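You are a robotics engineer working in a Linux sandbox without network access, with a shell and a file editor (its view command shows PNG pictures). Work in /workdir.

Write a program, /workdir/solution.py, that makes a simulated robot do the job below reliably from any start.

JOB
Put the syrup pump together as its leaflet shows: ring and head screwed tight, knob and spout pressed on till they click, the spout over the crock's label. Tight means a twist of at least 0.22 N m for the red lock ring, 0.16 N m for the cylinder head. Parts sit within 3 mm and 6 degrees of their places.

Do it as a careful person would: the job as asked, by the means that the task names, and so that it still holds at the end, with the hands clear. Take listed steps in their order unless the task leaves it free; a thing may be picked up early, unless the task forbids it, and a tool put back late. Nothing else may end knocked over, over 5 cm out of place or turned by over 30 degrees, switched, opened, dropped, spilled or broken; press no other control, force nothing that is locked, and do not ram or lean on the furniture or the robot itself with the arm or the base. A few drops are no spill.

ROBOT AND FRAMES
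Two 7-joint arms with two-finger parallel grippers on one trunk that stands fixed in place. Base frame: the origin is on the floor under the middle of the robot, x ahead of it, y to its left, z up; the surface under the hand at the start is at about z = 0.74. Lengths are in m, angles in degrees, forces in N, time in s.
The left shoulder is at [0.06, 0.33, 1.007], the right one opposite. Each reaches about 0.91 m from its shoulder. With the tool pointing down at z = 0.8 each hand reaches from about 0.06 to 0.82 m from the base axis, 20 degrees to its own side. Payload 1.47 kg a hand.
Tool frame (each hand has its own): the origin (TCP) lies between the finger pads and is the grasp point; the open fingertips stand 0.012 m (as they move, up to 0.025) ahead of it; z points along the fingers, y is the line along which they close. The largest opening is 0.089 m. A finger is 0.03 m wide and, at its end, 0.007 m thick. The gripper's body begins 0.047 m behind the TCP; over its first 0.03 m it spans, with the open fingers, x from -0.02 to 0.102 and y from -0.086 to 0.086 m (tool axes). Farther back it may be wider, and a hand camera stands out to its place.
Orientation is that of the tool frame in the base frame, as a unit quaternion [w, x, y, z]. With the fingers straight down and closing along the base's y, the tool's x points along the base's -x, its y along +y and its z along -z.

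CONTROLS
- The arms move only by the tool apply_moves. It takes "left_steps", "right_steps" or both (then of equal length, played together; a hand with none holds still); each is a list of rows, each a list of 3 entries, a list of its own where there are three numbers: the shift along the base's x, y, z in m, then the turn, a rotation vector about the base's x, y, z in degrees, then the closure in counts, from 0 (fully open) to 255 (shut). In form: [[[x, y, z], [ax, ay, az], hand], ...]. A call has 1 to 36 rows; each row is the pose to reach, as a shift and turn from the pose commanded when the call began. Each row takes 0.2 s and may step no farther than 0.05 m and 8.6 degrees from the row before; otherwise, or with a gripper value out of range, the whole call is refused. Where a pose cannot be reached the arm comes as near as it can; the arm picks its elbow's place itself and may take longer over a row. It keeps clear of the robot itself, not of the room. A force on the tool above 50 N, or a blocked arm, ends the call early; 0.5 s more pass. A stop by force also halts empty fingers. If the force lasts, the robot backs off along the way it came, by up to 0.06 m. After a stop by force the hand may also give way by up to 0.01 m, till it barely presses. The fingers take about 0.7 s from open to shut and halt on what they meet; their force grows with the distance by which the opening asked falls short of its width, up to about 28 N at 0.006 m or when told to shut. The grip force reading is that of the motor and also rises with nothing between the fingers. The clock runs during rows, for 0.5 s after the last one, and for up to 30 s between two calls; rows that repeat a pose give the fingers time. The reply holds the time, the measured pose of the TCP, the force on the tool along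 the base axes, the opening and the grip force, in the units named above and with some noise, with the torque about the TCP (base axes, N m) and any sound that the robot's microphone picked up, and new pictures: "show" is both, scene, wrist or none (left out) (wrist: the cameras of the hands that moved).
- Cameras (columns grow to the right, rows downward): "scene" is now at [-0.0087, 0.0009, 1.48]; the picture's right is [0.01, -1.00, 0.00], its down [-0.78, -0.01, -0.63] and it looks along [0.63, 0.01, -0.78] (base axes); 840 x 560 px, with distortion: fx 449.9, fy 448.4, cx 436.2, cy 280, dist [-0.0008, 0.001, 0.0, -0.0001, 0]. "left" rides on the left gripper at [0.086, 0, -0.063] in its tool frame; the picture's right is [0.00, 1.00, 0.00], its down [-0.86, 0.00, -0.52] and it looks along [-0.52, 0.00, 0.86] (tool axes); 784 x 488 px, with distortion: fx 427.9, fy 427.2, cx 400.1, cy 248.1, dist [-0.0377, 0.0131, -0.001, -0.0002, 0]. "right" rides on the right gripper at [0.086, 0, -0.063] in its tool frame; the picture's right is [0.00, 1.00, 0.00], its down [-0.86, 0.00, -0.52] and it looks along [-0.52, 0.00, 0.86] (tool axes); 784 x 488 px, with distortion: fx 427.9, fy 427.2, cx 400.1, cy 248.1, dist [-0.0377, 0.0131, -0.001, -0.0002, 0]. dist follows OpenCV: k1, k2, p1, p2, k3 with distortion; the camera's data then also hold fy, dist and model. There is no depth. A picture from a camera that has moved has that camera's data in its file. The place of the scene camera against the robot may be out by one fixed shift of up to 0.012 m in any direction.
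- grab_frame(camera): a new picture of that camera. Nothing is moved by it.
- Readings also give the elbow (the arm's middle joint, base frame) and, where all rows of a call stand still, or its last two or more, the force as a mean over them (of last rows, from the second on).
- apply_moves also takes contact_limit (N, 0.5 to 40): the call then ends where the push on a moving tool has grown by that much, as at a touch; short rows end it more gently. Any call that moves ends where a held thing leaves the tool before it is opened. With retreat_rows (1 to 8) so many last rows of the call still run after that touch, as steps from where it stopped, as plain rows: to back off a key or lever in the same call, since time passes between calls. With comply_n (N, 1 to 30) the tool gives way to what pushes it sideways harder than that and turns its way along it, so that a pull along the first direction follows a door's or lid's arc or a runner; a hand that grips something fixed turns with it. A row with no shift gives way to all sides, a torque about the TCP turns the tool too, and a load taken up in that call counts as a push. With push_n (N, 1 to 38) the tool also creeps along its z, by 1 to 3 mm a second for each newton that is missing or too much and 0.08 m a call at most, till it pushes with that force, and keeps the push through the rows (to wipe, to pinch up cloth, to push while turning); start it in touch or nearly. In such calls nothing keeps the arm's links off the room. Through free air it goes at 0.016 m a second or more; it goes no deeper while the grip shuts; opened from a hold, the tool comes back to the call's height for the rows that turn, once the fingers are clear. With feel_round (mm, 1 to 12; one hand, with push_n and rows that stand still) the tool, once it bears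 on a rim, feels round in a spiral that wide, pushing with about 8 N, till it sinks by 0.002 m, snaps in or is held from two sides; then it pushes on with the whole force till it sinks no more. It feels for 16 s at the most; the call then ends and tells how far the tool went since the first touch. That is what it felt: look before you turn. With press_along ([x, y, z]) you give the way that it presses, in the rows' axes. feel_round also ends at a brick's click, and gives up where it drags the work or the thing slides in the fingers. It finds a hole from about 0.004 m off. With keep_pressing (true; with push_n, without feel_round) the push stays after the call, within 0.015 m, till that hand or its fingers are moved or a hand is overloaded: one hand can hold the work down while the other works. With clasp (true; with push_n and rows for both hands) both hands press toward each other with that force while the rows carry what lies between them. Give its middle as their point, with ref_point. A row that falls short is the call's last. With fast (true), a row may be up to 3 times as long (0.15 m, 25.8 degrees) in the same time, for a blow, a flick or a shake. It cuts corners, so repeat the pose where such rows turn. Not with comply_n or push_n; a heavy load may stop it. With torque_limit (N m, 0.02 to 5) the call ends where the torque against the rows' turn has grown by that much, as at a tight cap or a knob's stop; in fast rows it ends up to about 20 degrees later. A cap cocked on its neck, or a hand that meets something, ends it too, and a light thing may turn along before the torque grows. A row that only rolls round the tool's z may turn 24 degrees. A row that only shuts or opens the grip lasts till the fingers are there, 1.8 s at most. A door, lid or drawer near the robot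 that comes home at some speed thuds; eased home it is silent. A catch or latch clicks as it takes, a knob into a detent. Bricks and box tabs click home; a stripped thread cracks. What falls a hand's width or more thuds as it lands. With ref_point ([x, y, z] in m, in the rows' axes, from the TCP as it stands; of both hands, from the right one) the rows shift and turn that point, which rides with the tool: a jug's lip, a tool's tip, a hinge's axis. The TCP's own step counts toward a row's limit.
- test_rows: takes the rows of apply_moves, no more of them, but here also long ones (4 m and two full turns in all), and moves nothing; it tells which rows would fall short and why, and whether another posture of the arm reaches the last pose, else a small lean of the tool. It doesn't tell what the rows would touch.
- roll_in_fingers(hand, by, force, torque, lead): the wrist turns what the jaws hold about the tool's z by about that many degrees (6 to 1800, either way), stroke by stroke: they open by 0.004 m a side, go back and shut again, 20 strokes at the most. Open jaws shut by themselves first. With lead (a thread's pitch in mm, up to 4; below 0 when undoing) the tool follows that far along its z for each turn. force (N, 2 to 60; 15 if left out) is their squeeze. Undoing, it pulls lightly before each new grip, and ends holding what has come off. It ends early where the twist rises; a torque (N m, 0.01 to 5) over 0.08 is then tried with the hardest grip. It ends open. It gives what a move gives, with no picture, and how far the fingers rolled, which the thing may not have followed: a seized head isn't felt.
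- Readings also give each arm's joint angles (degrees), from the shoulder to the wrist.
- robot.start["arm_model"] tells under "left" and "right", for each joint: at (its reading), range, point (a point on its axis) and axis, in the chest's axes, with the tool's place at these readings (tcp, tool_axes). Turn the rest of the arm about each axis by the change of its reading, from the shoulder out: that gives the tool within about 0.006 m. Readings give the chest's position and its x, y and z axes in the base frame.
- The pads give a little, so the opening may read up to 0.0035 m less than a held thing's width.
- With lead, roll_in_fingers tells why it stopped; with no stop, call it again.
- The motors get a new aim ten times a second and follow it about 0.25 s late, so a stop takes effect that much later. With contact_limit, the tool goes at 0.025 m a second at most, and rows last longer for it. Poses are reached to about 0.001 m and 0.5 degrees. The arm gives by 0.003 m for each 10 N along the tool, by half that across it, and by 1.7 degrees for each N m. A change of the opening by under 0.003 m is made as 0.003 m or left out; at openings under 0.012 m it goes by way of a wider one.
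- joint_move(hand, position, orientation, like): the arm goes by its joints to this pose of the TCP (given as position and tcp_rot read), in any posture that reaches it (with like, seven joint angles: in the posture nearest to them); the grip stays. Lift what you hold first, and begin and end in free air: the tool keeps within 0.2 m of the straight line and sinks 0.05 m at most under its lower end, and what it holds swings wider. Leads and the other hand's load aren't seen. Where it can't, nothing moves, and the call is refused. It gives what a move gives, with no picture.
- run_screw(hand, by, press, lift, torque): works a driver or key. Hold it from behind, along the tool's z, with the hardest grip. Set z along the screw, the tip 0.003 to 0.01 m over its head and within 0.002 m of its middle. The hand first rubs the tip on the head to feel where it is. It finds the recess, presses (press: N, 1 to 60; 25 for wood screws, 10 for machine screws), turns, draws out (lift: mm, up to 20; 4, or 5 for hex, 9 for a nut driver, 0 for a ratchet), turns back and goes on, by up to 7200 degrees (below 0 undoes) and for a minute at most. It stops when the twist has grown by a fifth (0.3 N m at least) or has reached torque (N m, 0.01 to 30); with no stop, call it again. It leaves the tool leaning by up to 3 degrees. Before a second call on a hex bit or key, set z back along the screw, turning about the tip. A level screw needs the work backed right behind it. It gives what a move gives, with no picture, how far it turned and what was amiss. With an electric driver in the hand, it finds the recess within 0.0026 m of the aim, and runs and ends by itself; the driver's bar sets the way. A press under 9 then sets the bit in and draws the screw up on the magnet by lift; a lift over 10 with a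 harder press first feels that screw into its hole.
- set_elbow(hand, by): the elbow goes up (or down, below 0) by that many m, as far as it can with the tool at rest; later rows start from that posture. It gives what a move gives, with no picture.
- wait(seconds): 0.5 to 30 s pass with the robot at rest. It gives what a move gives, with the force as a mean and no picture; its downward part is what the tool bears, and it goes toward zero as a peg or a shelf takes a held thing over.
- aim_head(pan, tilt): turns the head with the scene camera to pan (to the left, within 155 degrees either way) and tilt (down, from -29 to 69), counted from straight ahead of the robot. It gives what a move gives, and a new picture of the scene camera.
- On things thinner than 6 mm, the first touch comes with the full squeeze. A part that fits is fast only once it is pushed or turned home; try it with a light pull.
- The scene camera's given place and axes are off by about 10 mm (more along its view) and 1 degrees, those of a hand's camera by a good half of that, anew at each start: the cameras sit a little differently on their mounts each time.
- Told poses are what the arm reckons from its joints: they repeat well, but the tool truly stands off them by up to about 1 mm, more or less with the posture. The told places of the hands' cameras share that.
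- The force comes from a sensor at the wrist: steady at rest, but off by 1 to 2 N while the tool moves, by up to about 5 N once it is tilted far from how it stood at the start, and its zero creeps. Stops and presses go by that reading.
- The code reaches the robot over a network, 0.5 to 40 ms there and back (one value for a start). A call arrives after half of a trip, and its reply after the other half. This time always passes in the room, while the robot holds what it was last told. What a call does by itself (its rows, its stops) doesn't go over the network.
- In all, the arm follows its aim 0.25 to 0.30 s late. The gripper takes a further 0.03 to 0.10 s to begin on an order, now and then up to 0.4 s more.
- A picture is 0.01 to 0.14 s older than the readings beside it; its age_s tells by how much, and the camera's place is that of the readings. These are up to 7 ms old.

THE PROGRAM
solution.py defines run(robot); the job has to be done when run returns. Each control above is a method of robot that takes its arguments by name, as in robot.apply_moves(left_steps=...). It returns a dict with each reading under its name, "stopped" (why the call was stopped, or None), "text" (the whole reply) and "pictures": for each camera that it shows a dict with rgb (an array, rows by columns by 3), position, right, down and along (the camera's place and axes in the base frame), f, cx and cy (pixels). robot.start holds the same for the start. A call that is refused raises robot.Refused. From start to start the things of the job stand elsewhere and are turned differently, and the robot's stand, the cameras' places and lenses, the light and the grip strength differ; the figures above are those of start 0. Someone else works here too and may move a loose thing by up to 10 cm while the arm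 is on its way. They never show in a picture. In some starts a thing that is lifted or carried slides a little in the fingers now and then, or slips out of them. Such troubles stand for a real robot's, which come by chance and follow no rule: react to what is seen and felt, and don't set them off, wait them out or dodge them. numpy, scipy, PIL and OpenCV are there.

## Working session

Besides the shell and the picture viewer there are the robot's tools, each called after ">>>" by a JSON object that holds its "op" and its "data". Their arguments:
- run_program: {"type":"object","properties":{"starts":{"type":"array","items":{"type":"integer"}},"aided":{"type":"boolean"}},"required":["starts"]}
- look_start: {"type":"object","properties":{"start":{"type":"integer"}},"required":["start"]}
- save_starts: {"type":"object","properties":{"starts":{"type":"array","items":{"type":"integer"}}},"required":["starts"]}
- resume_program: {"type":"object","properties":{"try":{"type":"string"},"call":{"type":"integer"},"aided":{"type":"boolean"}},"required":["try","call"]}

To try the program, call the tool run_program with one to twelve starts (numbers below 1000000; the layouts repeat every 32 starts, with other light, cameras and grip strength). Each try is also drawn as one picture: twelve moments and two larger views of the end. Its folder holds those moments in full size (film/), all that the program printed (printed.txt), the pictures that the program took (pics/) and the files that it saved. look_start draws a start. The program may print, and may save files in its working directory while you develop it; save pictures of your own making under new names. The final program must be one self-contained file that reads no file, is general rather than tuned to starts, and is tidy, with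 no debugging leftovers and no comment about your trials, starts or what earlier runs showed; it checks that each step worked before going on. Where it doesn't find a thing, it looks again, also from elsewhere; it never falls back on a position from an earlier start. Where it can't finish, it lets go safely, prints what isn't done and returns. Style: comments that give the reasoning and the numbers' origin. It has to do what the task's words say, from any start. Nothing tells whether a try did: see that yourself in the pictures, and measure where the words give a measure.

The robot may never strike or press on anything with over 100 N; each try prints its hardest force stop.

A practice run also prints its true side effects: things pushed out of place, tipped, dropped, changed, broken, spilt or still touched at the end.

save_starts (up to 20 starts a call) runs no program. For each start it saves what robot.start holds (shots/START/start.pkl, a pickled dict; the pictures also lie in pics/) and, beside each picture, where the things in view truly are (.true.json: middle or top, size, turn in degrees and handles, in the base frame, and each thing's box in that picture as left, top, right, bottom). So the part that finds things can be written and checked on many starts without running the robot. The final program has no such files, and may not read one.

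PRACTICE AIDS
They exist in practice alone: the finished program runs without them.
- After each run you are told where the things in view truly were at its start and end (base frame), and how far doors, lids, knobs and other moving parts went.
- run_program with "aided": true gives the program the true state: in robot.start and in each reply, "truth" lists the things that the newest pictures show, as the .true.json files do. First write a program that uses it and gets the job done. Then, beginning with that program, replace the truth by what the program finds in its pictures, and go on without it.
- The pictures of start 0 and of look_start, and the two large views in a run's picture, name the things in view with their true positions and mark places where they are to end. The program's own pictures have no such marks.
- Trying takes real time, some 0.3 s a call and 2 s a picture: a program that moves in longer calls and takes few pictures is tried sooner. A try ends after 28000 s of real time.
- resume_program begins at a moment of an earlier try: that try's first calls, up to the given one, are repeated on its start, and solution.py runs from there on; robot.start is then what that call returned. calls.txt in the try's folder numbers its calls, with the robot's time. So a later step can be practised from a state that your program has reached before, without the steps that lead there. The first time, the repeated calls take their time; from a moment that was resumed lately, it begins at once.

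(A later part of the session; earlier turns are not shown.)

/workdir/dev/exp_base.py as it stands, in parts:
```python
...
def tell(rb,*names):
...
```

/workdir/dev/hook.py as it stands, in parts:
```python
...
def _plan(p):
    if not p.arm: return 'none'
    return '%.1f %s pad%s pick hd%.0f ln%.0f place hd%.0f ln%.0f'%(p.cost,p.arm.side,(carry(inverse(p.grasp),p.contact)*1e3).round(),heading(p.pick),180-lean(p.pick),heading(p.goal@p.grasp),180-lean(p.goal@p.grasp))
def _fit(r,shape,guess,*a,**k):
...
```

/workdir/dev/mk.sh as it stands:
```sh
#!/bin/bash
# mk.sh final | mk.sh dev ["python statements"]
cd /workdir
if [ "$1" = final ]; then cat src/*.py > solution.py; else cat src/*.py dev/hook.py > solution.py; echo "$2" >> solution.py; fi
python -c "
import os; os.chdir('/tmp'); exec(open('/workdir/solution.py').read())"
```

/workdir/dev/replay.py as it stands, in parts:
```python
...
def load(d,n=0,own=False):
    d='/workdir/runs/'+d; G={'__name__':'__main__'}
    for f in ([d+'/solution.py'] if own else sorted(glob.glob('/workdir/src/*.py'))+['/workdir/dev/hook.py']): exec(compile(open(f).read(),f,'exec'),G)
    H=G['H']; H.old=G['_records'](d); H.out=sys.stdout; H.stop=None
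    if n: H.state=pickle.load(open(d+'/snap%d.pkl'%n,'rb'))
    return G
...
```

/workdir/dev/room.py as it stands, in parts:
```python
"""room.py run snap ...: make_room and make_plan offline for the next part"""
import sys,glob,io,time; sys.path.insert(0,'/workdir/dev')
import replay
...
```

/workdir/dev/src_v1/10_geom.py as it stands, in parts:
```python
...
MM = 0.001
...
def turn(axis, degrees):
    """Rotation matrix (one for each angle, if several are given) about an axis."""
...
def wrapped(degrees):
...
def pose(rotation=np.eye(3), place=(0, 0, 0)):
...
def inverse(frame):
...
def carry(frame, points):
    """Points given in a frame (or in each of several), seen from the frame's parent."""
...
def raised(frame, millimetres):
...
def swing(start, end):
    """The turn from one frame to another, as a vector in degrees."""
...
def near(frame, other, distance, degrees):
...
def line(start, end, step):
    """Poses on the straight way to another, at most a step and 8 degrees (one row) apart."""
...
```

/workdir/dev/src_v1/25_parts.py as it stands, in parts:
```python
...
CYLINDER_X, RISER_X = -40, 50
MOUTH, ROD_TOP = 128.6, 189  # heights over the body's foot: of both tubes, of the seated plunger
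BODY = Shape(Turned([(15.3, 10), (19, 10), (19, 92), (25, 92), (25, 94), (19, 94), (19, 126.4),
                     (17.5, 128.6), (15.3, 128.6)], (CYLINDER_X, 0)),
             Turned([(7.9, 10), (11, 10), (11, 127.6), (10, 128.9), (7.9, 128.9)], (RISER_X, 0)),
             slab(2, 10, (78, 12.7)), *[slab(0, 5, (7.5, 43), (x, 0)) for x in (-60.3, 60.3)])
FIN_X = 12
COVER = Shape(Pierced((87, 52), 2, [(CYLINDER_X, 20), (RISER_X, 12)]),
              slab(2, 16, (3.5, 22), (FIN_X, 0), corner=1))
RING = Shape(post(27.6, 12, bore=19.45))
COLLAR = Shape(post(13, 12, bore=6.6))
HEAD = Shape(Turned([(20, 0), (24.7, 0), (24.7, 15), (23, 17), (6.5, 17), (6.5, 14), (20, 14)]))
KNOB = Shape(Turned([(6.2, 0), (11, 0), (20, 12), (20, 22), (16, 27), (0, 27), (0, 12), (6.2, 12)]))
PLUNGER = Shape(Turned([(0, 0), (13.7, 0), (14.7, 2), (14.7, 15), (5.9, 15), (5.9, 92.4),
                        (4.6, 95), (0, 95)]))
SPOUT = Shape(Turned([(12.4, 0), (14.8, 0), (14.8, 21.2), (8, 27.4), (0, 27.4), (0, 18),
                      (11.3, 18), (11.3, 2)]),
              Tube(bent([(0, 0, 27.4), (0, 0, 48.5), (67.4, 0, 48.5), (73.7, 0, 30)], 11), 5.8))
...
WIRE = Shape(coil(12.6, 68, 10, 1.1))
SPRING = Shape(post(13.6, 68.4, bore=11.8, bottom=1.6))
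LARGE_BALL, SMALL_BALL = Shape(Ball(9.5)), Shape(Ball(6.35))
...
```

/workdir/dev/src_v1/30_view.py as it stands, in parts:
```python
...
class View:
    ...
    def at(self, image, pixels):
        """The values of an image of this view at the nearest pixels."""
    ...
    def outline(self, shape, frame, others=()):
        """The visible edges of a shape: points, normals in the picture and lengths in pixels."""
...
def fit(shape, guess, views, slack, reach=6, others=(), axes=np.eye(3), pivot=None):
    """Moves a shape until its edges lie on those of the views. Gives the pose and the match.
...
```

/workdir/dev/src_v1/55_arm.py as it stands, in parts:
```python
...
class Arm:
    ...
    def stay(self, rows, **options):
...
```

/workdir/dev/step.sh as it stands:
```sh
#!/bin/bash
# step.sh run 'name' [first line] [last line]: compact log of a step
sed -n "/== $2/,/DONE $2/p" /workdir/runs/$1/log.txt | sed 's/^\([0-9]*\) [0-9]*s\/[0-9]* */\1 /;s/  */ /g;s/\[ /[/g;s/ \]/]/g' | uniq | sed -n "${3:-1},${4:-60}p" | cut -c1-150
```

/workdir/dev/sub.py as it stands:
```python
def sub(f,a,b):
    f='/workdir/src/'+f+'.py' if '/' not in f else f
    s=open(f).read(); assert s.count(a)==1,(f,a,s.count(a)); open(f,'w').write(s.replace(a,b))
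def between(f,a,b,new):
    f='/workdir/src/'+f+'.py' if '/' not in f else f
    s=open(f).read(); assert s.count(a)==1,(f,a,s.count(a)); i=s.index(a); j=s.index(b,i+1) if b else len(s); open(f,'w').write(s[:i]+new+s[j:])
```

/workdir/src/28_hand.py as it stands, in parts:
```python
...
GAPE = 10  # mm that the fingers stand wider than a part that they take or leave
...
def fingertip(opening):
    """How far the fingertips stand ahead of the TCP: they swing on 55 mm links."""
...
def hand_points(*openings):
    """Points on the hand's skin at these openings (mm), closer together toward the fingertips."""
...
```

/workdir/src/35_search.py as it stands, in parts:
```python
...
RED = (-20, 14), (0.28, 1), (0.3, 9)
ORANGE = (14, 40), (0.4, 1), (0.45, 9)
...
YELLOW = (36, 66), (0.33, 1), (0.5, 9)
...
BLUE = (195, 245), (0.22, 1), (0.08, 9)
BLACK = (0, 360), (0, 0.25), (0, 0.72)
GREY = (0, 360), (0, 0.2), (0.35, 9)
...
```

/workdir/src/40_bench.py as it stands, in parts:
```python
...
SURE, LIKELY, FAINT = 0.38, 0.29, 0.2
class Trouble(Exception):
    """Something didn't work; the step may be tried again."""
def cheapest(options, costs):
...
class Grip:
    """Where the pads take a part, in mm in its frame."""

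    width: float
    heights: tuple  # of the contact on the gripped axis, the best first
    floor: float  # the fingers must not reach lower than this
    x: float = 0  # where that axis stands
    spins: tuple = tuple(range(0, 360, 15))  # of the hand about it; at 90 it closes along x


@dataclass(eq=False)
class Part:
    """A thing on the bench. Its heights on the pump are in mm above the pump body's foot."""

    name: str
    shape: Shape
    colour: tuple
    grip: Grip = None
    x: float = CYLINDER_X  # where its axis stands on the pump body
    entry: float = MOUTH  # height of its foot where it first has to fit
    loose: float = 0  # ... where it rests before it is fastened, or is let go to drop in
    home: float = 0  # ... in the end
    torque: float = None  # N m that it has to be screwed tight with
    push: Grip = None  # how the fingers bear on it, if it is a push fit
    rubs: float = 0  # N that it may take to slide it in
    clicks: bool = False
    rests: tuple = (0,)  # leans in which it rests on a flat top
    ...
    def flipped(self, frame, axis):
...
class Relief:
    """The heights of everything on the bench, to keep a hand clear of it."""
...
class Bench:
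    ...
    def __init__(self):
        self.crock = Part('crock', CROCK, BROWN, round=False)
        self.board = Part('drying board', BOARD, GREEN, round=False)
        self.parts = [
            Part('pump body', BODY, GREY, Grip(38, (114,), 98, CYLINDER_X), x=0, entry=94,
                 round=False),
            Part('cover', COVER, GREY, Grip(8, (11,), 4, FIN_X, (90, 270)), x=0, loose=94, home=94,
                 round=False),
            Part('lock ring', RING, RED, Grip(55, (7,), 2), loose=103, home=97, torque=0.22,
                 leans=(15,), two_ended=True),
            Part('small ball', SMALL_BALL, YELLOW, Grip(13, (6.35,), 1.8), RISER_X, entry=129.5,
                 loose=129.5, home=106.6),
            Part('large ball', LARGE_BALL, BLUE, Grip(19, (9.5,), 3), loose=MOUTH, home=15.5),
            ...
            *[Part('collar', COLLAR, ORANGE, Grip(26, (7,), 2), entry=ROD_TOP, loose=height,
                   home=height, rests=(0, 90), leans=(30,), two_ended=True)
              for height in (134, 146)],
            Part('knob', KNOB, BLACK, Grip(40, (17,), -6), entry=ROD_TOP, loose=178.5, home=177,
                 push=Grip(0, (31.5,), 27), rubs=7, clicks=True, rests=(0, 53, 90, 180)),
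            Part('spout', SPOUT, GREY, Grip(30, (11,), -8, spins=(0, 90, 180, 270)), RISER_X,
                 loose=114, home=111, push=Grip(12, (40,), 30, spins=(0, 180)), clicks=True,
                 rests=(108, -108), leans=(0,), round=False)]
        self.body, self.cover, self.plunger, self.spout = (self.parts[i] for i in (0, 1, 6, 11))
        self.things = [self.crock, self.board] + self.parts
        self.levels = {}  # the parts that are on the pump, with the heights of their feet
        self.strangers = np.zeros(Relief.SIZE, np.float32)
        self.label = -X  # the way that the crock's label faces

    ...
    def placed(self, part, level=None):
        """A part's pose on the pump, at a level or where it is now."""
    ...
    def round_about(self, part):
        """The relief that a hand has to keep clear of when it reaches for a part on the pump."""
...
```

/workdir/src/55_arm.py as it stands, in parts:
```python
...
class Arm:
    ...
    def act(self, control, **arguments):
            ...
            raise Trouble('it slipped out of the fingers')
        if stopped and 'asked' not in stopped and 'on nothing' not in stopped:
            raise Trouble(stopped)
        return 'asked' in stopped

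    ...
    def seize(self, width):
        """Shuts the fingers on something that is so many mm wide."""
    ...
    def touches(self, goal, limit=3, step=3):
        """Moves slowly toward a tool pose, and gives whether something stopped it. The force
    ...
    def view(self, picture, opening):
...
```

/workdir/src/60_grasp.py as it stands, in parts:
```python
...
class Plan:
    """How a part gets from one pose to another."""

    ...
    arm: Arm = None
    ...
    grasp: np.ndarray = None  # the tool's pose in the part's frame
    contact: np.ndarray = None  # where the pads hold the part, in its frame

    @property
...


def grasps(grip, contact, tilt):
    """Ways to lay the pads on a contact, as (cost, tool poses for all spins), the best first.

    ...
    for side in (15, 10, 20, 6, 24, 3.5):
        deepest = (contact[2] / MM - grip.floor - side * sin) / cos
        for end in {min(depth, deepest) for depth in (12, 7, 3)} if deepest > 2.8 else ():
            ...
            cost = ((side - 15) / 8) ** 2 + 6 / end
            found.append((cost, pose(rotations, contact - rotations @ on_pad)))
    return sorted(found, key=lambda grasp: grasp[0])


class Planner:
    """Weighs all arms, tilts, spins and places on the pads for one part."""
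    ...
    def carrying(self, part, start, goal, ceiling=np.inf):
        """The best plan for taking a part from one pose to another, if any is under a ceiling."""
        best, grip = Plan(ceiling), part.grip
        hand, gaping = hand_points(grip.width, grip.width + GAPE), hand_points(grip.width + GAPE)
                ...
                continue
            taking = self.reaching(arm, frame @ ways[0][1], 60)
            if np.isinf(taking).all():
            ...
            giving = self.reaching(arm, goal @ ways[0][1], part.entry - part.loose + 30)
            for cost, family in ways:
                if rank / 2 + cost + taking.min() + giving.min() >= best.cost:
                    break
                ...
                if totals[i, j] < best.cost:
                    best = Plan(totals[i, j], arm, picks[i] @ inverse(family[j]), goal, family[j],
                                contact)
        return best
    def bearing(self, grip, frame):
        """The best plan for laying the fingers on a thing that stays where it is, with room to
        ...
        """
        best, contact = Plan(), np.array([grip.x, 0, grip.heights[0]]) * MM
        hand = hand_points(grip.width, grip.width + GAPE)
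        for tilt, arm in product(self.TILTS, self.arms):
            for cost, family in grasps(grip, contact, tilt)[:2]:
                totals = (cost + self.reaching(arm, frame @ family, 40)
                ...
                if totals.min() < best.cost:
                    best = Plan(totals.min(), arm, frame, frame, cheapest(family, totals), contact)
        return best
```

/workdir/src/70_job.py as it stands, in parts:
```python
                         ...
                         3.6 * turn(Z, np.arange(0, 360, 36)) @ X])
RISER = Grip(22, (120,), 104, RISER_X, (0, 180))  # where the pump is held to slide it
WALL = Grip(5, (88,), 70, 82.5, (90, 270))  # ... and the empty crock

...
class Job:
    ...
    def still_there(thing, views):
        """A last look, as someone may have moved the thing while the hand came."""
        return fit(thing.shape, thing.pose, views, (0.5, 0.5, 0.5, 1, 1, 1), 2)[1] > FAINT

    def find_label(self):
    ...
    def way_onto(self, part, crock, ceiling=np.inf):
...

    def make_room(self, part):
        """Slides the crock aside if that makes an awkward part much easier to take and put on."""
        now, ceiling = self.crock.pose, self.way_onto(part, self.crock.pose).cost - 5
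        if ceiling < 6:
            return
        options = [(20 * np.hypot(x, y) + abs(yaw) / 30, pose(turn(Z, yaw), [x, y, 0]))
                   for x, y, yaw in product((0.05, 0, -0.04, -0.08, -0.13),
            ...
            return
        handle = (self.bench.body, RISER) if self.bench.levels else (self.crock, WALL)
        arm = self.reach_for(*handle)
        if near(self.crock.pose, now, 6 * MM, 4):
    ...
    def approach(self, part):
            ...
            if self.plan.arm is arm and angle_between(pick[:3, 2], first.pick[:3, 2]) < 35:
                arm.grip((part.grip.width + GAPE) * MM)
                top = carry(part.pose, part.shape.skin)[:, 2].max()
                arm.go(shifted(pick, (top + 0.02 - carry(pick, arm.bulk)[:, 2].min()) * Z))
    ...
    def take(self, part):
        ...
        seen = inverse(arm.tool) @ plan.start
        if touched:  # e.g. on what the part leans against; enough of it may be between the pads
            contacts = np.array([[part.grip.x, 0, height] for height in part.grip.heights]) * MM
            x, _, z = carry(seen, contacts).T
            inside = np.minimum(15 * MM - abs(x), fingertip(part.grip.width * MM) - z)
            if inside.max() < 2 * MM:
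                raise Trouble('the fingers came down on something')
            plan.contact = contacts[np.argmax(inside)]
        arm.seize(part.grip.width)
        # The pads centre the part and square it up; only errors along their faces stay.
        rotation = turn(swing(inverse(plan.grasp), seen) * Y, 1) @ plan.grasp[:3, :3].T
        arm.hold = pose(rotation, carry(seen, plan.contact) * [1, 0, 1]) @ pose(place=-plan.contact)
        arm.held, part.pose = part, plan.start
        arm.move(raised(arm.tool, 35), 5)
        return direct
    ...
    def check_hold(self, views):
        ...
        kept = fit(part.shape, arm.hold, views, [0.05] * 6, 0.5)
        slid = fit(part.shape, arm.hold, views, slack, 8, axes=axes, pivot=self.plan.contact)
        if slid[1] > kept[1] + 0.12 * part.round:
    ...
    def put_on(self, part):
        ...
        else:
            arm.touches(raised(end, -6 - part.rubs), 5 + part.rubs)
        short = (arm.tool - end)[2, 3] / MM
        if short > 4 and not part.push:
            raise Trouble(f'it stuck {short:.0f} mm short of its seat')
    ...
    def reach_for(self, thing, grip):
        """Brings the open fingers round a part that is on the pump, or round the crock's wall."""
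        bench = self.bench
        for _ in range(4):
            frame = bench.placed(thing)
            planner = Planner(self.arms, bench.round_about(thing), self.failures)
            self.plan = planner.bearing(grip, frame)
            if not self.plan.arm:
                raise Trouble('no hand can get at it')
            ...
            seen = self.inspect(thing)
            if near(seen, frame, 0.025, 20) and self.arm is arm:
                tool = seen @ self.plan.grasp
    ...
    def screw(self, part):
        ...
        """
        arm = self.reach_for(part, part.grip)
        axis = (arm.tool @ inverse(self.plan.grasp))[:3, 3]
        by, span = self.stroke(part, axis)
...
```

```bash
cd /workdir && cp -r src dev/src_v2 && cat > /tmp/e.py <<'E'
import sys; sys.path.insert(0,'/workdir/dev')
from sub import *
sub('40_bench',"""    heights: tuple  # of the contact on the gripped axis, the best first
""","""    height: float  # of the contact on the gripped axis
""")
sub('40_bench',"""at 90 it closes along x

""","""at 90 it closes along x

    @property
    def contact(self):
        return np.array([self.x, 0, self.height]) * MM

""")
sub('40_bench',"    grip: Grip = None\n","    grips: list = ()  # the best first\n")
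between('40_bench',"        self.parts = [\n","        self.body, self.cover","""        by_tube = Grip(12, 40, 30, spins=(0, 180))
        self.parts = [
            Part('pump body', BODY, GREY, [Grip(38, 114, 98, CYLINDER_X)], x=0, entry=94,
                 round=False),
            Part('cover', COVER, GREY, [Grip(8, 11, 4, FIN_X, (90, 270))], x=0, loose=94, home=94,
                 round=False),
            Part('lock ring', RING, RED, [Grip(55, 7, 2)], loose=103, home=97, torque=0.22,
                 leans=(15,), two_ended=True),
            Part('small ball', SMALL_BALL, YELLOW, [Grip(13, 6.35, 1.8)], RISER_X, entry=129.5,
                 loose=129.5, home=106.6),
            Part('large ball', LARGE_BALL, BLUE, [Grip(19, 9.5, 3)], loose=MOUTH, home=15.5),
            Part('spring', SPRING, GREY, [Grip(28, 57, 44)], loose=88, home=24, rests=(0, 90),
                 leans=(15, 30, 45, 60, 75), two_ended=True, sketch=WIRE),
            Part('plunger', PLUNGER, GREY, [Grip(12, height, 42) for height in (62, 74, 86)],
                 loose=94, home=94, push=Grip(0, 99.5, 95), rubs=9,
                 leans=tuple(range(11, 100, 11))),
            Part('cylinder head', HEAD, GREY, [Grip(50, 11, 6.5)], entry=ROD_TOP - 14, loose=123,
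                 home=117, torque=0.16, leans=(15,)),
            *[Part('collar', COLLAR, ORANGE, [Grip(26, 7, 2)], entry=ROD_TOP, loose=height,
                   home=height, rests=(0, 90), leans=(30,), two_ended=True)
              for height in (134, 146)],
            Part('knob', KNOB, BLACK, [Grip(40, 17, -6)], entry=ROD_TOP, loose=178.5, home=177,
                 push=Grip(0, 31.5, 27), rubs=7, clicks=True, rests=(0, 53, 90, 180)),
            Part('spout', SPOUT, GREY, [Grip(30, 11, -8, spins=(0, 90, 180, 270)), by_tube],
                 RISER_X, loose=114, home=111, push=by_tube, clicks=True, rests=(108, -108),
                 leans=(0,), round=False)]
""")
sub('60_grasp',"""    contact: np.ndarray = None  # where the pads hold the part, in its frame
""","""    grip: Grip = None
""")
sub('60_grasp',"def grasps(grip, contact, tilt):","def grasps(grip, tilt):")
sub('60_grasp',"Ways to lay the pads on a contact,","Ways to lay the pads on a grip,")
sub('60_grasp',"(contact[2] / MM - grip.floor","(grip.height - grip.floor")
sub('60_grasp',"pose(rotations, contact - rotations","pose(rotations, grip.contact - rotations")
between('60_grasp',"        best, grip = Plan(ceiling), part.grip","            taking = self.reaching","""        best, itself = Plan(ceiling), Relief([(part.shape, start)])
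        starts = [start, part.flipped(start, start[:3, 1])][:1 + part.two_ended]
        for tilt, frame, (rank, grip), arm in product(self.TILTS, starts, enumerate(part.grips),
                                                      self.arms):
            ways, spins = grasps(grip, tilt), np.array(grip.spins)
            if not ways or rank / 2 + (tilt / 35) ** 2 + ways[0][0] > best.cost:
                continue
""")
sub('60_grasp',"""            for cost, family in ways:
                if rank""","""            hand, gaping = (hand_points(grip.width + gap, grip.width + GAPE) for gap in (0, GAPE))
            # A round part may be put down at another spin than it was taken at.
            respin = abs(wrapped(spins[:, None] - spins)) / 400
            respin[respin > 0] += 0 if part.round else np.inf
            # Weight that hangs beside the grip turns a part more easily about the closing line.
            respin += abs(grip.x * np.cos(np.radians(spins))) / 40
            for cost, family in ways:
                if rank""")
sub('60_grasp',"""goal, family[j],
                                contact)""","""goal, family[j],
                                grip)""")
sub('60_grasp',"""        best, contact = Plan(), np.array([grip.x, 0, grip.heights[0]]) * MM
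        hand = hand_points(grip.width, grip.width + GAPE)
""","""        best, hand = Plan(), hand_points(grip.width, grip.width + GAPE)
""")
sub('60_grasp',"grasps(grip, contact, tilt)[:2]","grasps(grip, tilt)[:2]")
sub('60_grasp',"cheapest(family, totals), contact)","cheapest(family, totals), grip)")
sub('70_job',"RISER = Grip(22, (120,), 104","RISER = Grip(22, 120, 104")
sub('70_job',"WALL = Grip(5, (88,), 70","WALL = Grip(5, 88, 70")
sub('70_job',"arm.grip((part.grip.width + GAPE) * MM)\n                top","arm.grip((self.plan.grip.width + GAPE) * MM)\n                top")
between('70_job',"        if touched:  # e.g.","        arm.held, part.pose = part","""        if touched:  # e.g. on what the part leans against; enough of it may be between the pads
            grips = [grip for grip in part.grips if grip.width == plan.grip.width]
            x, _, z = carry(seen, np.array([grip.contact for grip in grips])).T
            inside = np.minimum(15 * MM - abs(x), fingertip(plan.grip.width * MM) - z)
            if inside.max() < 2 * MM:
                raise Trouble('the fingers came down on something')
            plan.grip = grips[np.argmax(inside)]
        arm.seize(plan.grip.width)
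        # The pads centre the part and square it up; only errors along their faces stay.
        rotation = turn(swing(inverse(plan.grasp), seen) * Y, 1) @ plan.grasp[:3, :3].T
        contact = plan.grip.contact
        arm.hold = pose(rotation, carry(seen, contact) * [1, 0, 1]) @ pose(place=-contact)
""")
sub('70_job',"pivot=self.plan.contact)","pivot=self.plan.grip.contact)")
sub('70_job',"        arm = self.reach_for(part, part.grip)\n","        grip = part.grips[0]\n        arm = self.reach_for(part, grip)\n")
sub('70_job',"arm.seize(part.grip.width)","arm.seize(grip.width)")
sub('70_job',"arm.grip((part.grip.width + GAPE) * MM)","arm.grip((grip.width + GAPE) * MM)")
sub('70_job','''        """A last look, as someone may have moved the thing while the hand came."""
        return fit(thing.shape, thing.pose, views, (0.5, 0.5, 0.5, 1, 1, 1), 2)[1] > FAINT
''','''        """A last look, as someone may have moved the thing while the hand came. If a load hides
        all but some 150 pixels of its outline, the touch has to tell.
        """
        if sum(view.outline(thing.shape, thing.pose)[2].sum() for view in views) < 150:
            return True
        return fit(thing.shape, thing.pose, views, (0.5, 0.5, 0.5, 1, 1, 1), 2)[1] > FAINT
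''')
sub('70_job',"""        else:
            arm.touches(raised(end, -6 - part.rubs), 5 + part.rubs)
""","""        elif not arm.touches(raised(end, -9 - 0.6 * part.rubs), 5 + part.rubs) and not part.rubs:
            raise Trouble('it came down on nothing')
""")
sub('70_job','''    def make_room(self, part):
        """Slides the crock aside if that makes an awkward part much easier to take and put on."""
        now, ceiling = self.crock.pose, self.way_onto(part, self.crock.pose).cost - 5
        if ceiling < 6:
            return
''','''    def way_to(self, thing, grip):
        planner = Planner(self.arms, self.bench.round_about(thing), self.failures)
        return planner.bearing(grip, self.bench.placed(thing))

    def make_room(self, part):
        """Slides the crock aside if that makes an awkward part much easier to take and put on."""
        now, ceiling = self.crock.pose, self.way_onto(part, self.crock.pose).cost - 5
        handle = (self.bench.body, RISER) if self.bench.levels else (self.crock, WALL)
        if ceiling < 6 or not self.way_to(*handle).arm:
            return
''')
sub('70_job',"""        handle = (self.bench.body, RISER) if self.bench.levels else (self.crock, WALL)
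        arm = self.reach_for""","        arm = self.reach_for")
sub('70_job',"""        bench = self.bench
        for _ in range(4):
            frame = bench.placed(thing)
            planner = Planner(self.arms, bench.round_about(thing), self.failures)
            self.plan = planner.bearing(grip, frame)
""","""        for _ in range(4):
            self.plan = self.way_to(thing, grip)
""")
sub('70_job',"if near(seen, frame, 0.025, 20) and","if near(seen, self.plan.start, 0.025, 20) and")
sub('55_arm',"""        if stopped and 'asked' not in stopped and 'on nothing' not in stopped:
""","""        if stopped and not any(fine in stopped for fine in ('asked', 'on nothing', 'left the tool')):
""")
E
python /tmp/e.py; cat src/28_hand.py; awk 'length>100' src/*.py
```

```text
# ---------------------------------------------------------------------------------------------
# The hand, in its tool frame (figures from the robot's description, the rest measured on it)
# ---------------------------------------------------------------------------------------------

WIDEST = 0.0889
GAPE = 10  # mm that the fingers stand wider than a part that they take or leave
CAMERA = pose(turn(Y, -31) @ turn(Z, 90), [0.086, 0, -0.063])  # its nominal place


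def fingertip(opening):
    """How far the fingertips stand ahead of the TCP: they swing on 55 mm links."""
    return np.sqrt(0.055 ** 2 - (opening / 2 - 0.009) ** 2) - 0.030


def finger_boxes(opening):
    """Both fingers as boxes (low, high): the thin end, the shank, the knuckle and the link."""
    one = np.array([[[-16, 0, -19], [16, 7, 0]], [[-16, 0, -37], [16, 14, -19]],
                    [[-14, 2, -65], [14, 28, -37]], [[-8, 10, -95], [8, 51, -65]]])
    one = one * MM + [0, opening / 2, fingertip(opening)]
    return np.vstack([one, np.sort(one * [1, -1, 1], axis=1)])


def hand_boxes(opening):
    """The fingers, the palm, the body with its motor, the camera on its arm, and the wrist."""
    rest = [[[-25, -52, -82], [25, 52, -47]], [[-30, -50, -120], [30, 50, -82]],
            [[-38, -50, -150], [38, 50, -120]], [[-56, -20, -121], [-25, 20, -83]],
            [[66, -16, -90], [106, 16, -60]], [[30, -8, -120], [90, 8, -80]],
            [[-42, -42, -290], [42, 42, -150]]]
    return np.vstack([finger_boxes(opening), np.array(rest) * MM])


def box_corners(box):
    return np.stack(np.meshgrid(*box.T), -1).reshape(-1, 3)


@lru_cache(16)
def hand_points(*openings):
    """Points on the hand's skin at these openings (mm), closer together toward the fingertips."""
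    points = []
    for low, high in np.vstack([hand_boxes(opening * MM) for opening in openings]):
        step = np.interp(-high[2], [0, 0.06, 0.15], [7, 12, 20]) * MM
        grid = np.stack(np.meshgrid(*[np.linspace(a, b, int((b - a) / step) + 2)
                                      for a, b in zip(low, high)]), -1).reshape(-1, 3)
        points.append(grid[np.any((grid == low) | (grid == high), 1)])
    return np.unique(np.vstack(points), axis=0)


        if stopped and not any(fine in stopped for fine in ('asked', 'on nothing', 'left the tool')):
```

```bash
cd /workdir && export OMP_NUM_THREADS=1 OPENBLAS_NUM_THREADS=1; cat > /tmp/e.py <<'E'
import sys; sys.path.insert(0,'/workdir/dev')
from sub import *
sub('55_arm',"""        if stopped and not any(fine in stopped for fine in ('asked', 'on nothing', 'left the tool')):
""","""        if stopped and not any(why in stopped for why in ('asked', 'on nothing', 'left the tool')):
""")
sub('/workdir/dev/hook.py',"p.contact)","p.grip.contact)")
sub('/workdir/dev/hook.py',"return '%.1f %s pad%s","return 'w%d '%p.grip.width+'%.1f %s pad%s")
E
python /tmp/e.py; ls runs/029_start18/snap* | tr '\n' ' '; python dev/room.py 029_start28 765 028_start18 679; dev/step.sh 029_start18 spout 1 70;  dev/step.sh 029_start18 spring 1 40
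```

```text
runs/029_start18/snap100.pkl runs/029_start18/snap140.pkl runs/029_start18/snap265.pkl runs/029_start18/snap300.pkl runs/029_start18/snap339.pkl runs/029_start18/snap408.pkl runs/029_start18/snap450.pkl runs/029_start18/snap50.pkl runs/029_start18/snap54.pkl runs/029_start18/snap565.pkl runs/029_start18/snap608.pkl runs/029_start18/snap668.pkl runs/029_start18/snap730.pkl runs/029_start18/snap806.pkl 029_start28 spout w12 11.8 right pad[ 0.  0. 22.] pick hd0 ln13 place hd-171 ln15
   True w12 11.8 right pad[ 0.  0. 22.] pick hd0 ln13 place hd-171 ln15 3s
028_start18 spout w12 2.8 right pad[ 0.  0. 15.] pick hd3 ln3 place hd-6 ln0
   True w12 2.8 right pad[ 0.  0. 15.] pick hd3 ln3 place hd-6 ln0 2s
730 == spout
730 plan 9.2 right pad[0. 0. 18.] pick hd3 ln9 place hd-4 ln8
739 measure spout m0.55 [0.562 -0.191 0.771] hd-176.5 ln7.0 err[1.2 -1.3 -2.7] true hd-176 ln7
739 plan 8.2 right pad[0. 0. 18.] pick hd4 ln14 place hd-4 ln8
743 fit still_there m0.58 [0.2 0. 0.1] [0.2 0.1 -1.1]
744 touches take False [-0.3 0.2 -0.6] [0.7 1.1 0.2]
746 taken w 0.0297 27.8
754 fit check_hold m0.46 [0. -0. 0.] [0. 0. 0.]
754 fit check_hold m0.69 [0.3 -0.3 0.] [-1. 0. 1.3]
754 hold [0.449 0.094 0.981] hd136.4 ln5.3 err[0.9 0. -1.7] true hd136 ln5
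754 measure crock m0.44 [0.537 0.069 0.79] hd176.4 ln0.6 err[0.3 -2.3 -0.] true hd176 ln0
754 fit opening_for m0.59 [-0. 0. -0.1] [-0.5 0.7 -1.4]
756 touches aim False [0.2 0.5 0.3] [0.8 1. -0.4]
758 fit check_hold m0.61 [0. 0. 0.] [-0. 0. -0.]
758 fit check_hold m0.62 [0.1 0. -0.] [0.2 0. -0.2]
758 hold [0.454 0.075 0.913] hd176.3 ln0.2 err[1.3 -0.8 -1.3] true hd176 ln0
758 fit still_there m0.61 [-0.3 -0. -0.5] [-0.3 0. -0.7]
762 touches feel_into False [-0.1 0. -0.] [0.6 1.1 -0.2]
763 touches put_on False [0.1 -0.2 -0.2] [0.7 1.3 -0.3]
766 bearing 0.7 right pad[0. 0. 15.] pick hd-4 ln1 place hd-4 ln1
773 measure crock m0.41 [0.537 0.068 0.79] hd176.6 ln0.6 err[0.3 -2.8 -0.4] true hd176 ln0
773 fit inspect m0.33 [-0.5 -3.1 -1.7] [-1.1 0.8 -1.1]
773 evidence 1.00
777 fit still_there m0.55 [-0.3 0.1 -0.5] [-0.1 0.1 -0.5]
778 touches reach_for False [0.5 0.2 -0.1] [0.8 1.1 0.3]
781 push 14 [0.488 0.073 0.908] [-1.3 -1.2 15.3]
782 HEARD snap
782 push 20 [0.488 0.073 0.905] [-1.4 -1.3 16.1]
783 STOP stopped in row 2 (right hand): the held thing left the tool; the commanded pose is now the measured one
783 TROUBLE spout stopped in row 2 (right hand): the held thing left the tool; the commanded pose is now the measured one @ assemble press ease move
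800 find crock m0.44 [0.536 0.069 0.79] hd176.4 ln0.0 err[-1. -2.1 -0.2] true hd176 ln0
800 == spout
806 measure crock m0.43 [0.536 0.069 0.79] hd176.9 ln0.1 err[-0.9 -2.5 -0.3] true hd176 ln0
806 fit inspect m0.58 [-0.1 0.2 -3.3] [0. 2.7 -1.9]
806 evidence 1.00
806 DONE spout [0.454 0.073 0.884] hd176.9 ln0.1 err[1.9 -2.9 -0.8] true hd174 ln0
339 == spring
339 plan 10.3 right pad[-9. -0. 22.] pick hd-83 ln15 place hd24 ln75
347 measure spring m0.57 [0.723 -0.267 0.752] hd-83.2 ln90.0 err[0.4 -1.3 -2.] true hd97 ln90
347 plan 9.7 right pad[-9. 0. 22.] pick hd-83 ln15 place hd39 ln75
351 fit still_there m0.52 [-0.3 -0. -0.2] [0.3 -0.3 -0.2]
353 touches take True [0.3 -0.2 13.4] [0. 0.4 0.7]
353 TROUBLE spring the fingers came down on something @ assemble take
366 find crock m0.50 [0.571 0.07 0.789] hd174.0 ln0.0 err[2.3 -0.7 -1.] true hd176 ln0
366 == spring
366 plan 10.7 right pad[-9. -0. 22.] pick hd97 ln15 place hd24 ln75
373 measure spring m0.50 [0.724 -0.267 0.753] hd-82.8 ln90.0 err[0.7 -1.2 -0.7] true hd97 ln90
373 plan 10.5 right pad[-9. 0. 22.] pick hd97 ln15 place hd39 ln75
377 fit still_there m0.50 [-0.3 -0. -0.1] [-0.1 0.1 0.]
378 touches take False [-0.2 -0.7 -1.2] [0.3 0.8 0.4]
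380 taken w 0.0271 28.2
381 REFUSED joint_move it found no way there; nothing moved
389 hold [0.538 0.044 0.955] hd-173.5 ln76.7 err[0.1 -0.7 -0.1] true hd110 ln103
389 measure crock m0.28 [0.571 0.07 0.791] hd173.6 ln0.0 err[1.6 -0.7 0.7] true hd176 ln0
389 find crock m0.17 [0.759 0.055 0.786] hd-85.7 ln0.0 err[190.5 -16.4 -4.4] true hd176 ln0
389 fit opening_for m0.51 [-0. 0. -0.3] [-0.2 -0.1 0.8]
391 touches aim False [-0.2 0.4 -0.4] [0. 0.5 -0.3]
393 hold [0.61 0.066 0.92] hd173.3 ln0.1 err[0.1 -1.1 -0.3] true hd113 ln180
393 fit still_there m0.46 [-0.2 -0.1 0.1] [-0.1 0.6 0.1]
398 touches feel_into False [-1. 0.5 0.4] [0.1 0.4 -0.6]
399 touches put_on False [0.7 0.5 -0.] [-0.2 1.2 -0.5]
408 measure crock m0.48 [0.571 0.071 0.79] hd174.0 ln0.0 err[2.3 -0.3 0.4] true hd176 ln0
408 fit inspect m0.49 [2.6 0.1 -0.] [0.5 0.1 -0.1]
408 evidence 0.92
408 DONE spring [0.611 0.066 0.805] hd174.0 ln0.0 err[1.1 -1.5 0.1] true hd115 ln180
```

```bash
cd /workdir && dev/mk.sh dev && echo built
```

```text
built
```

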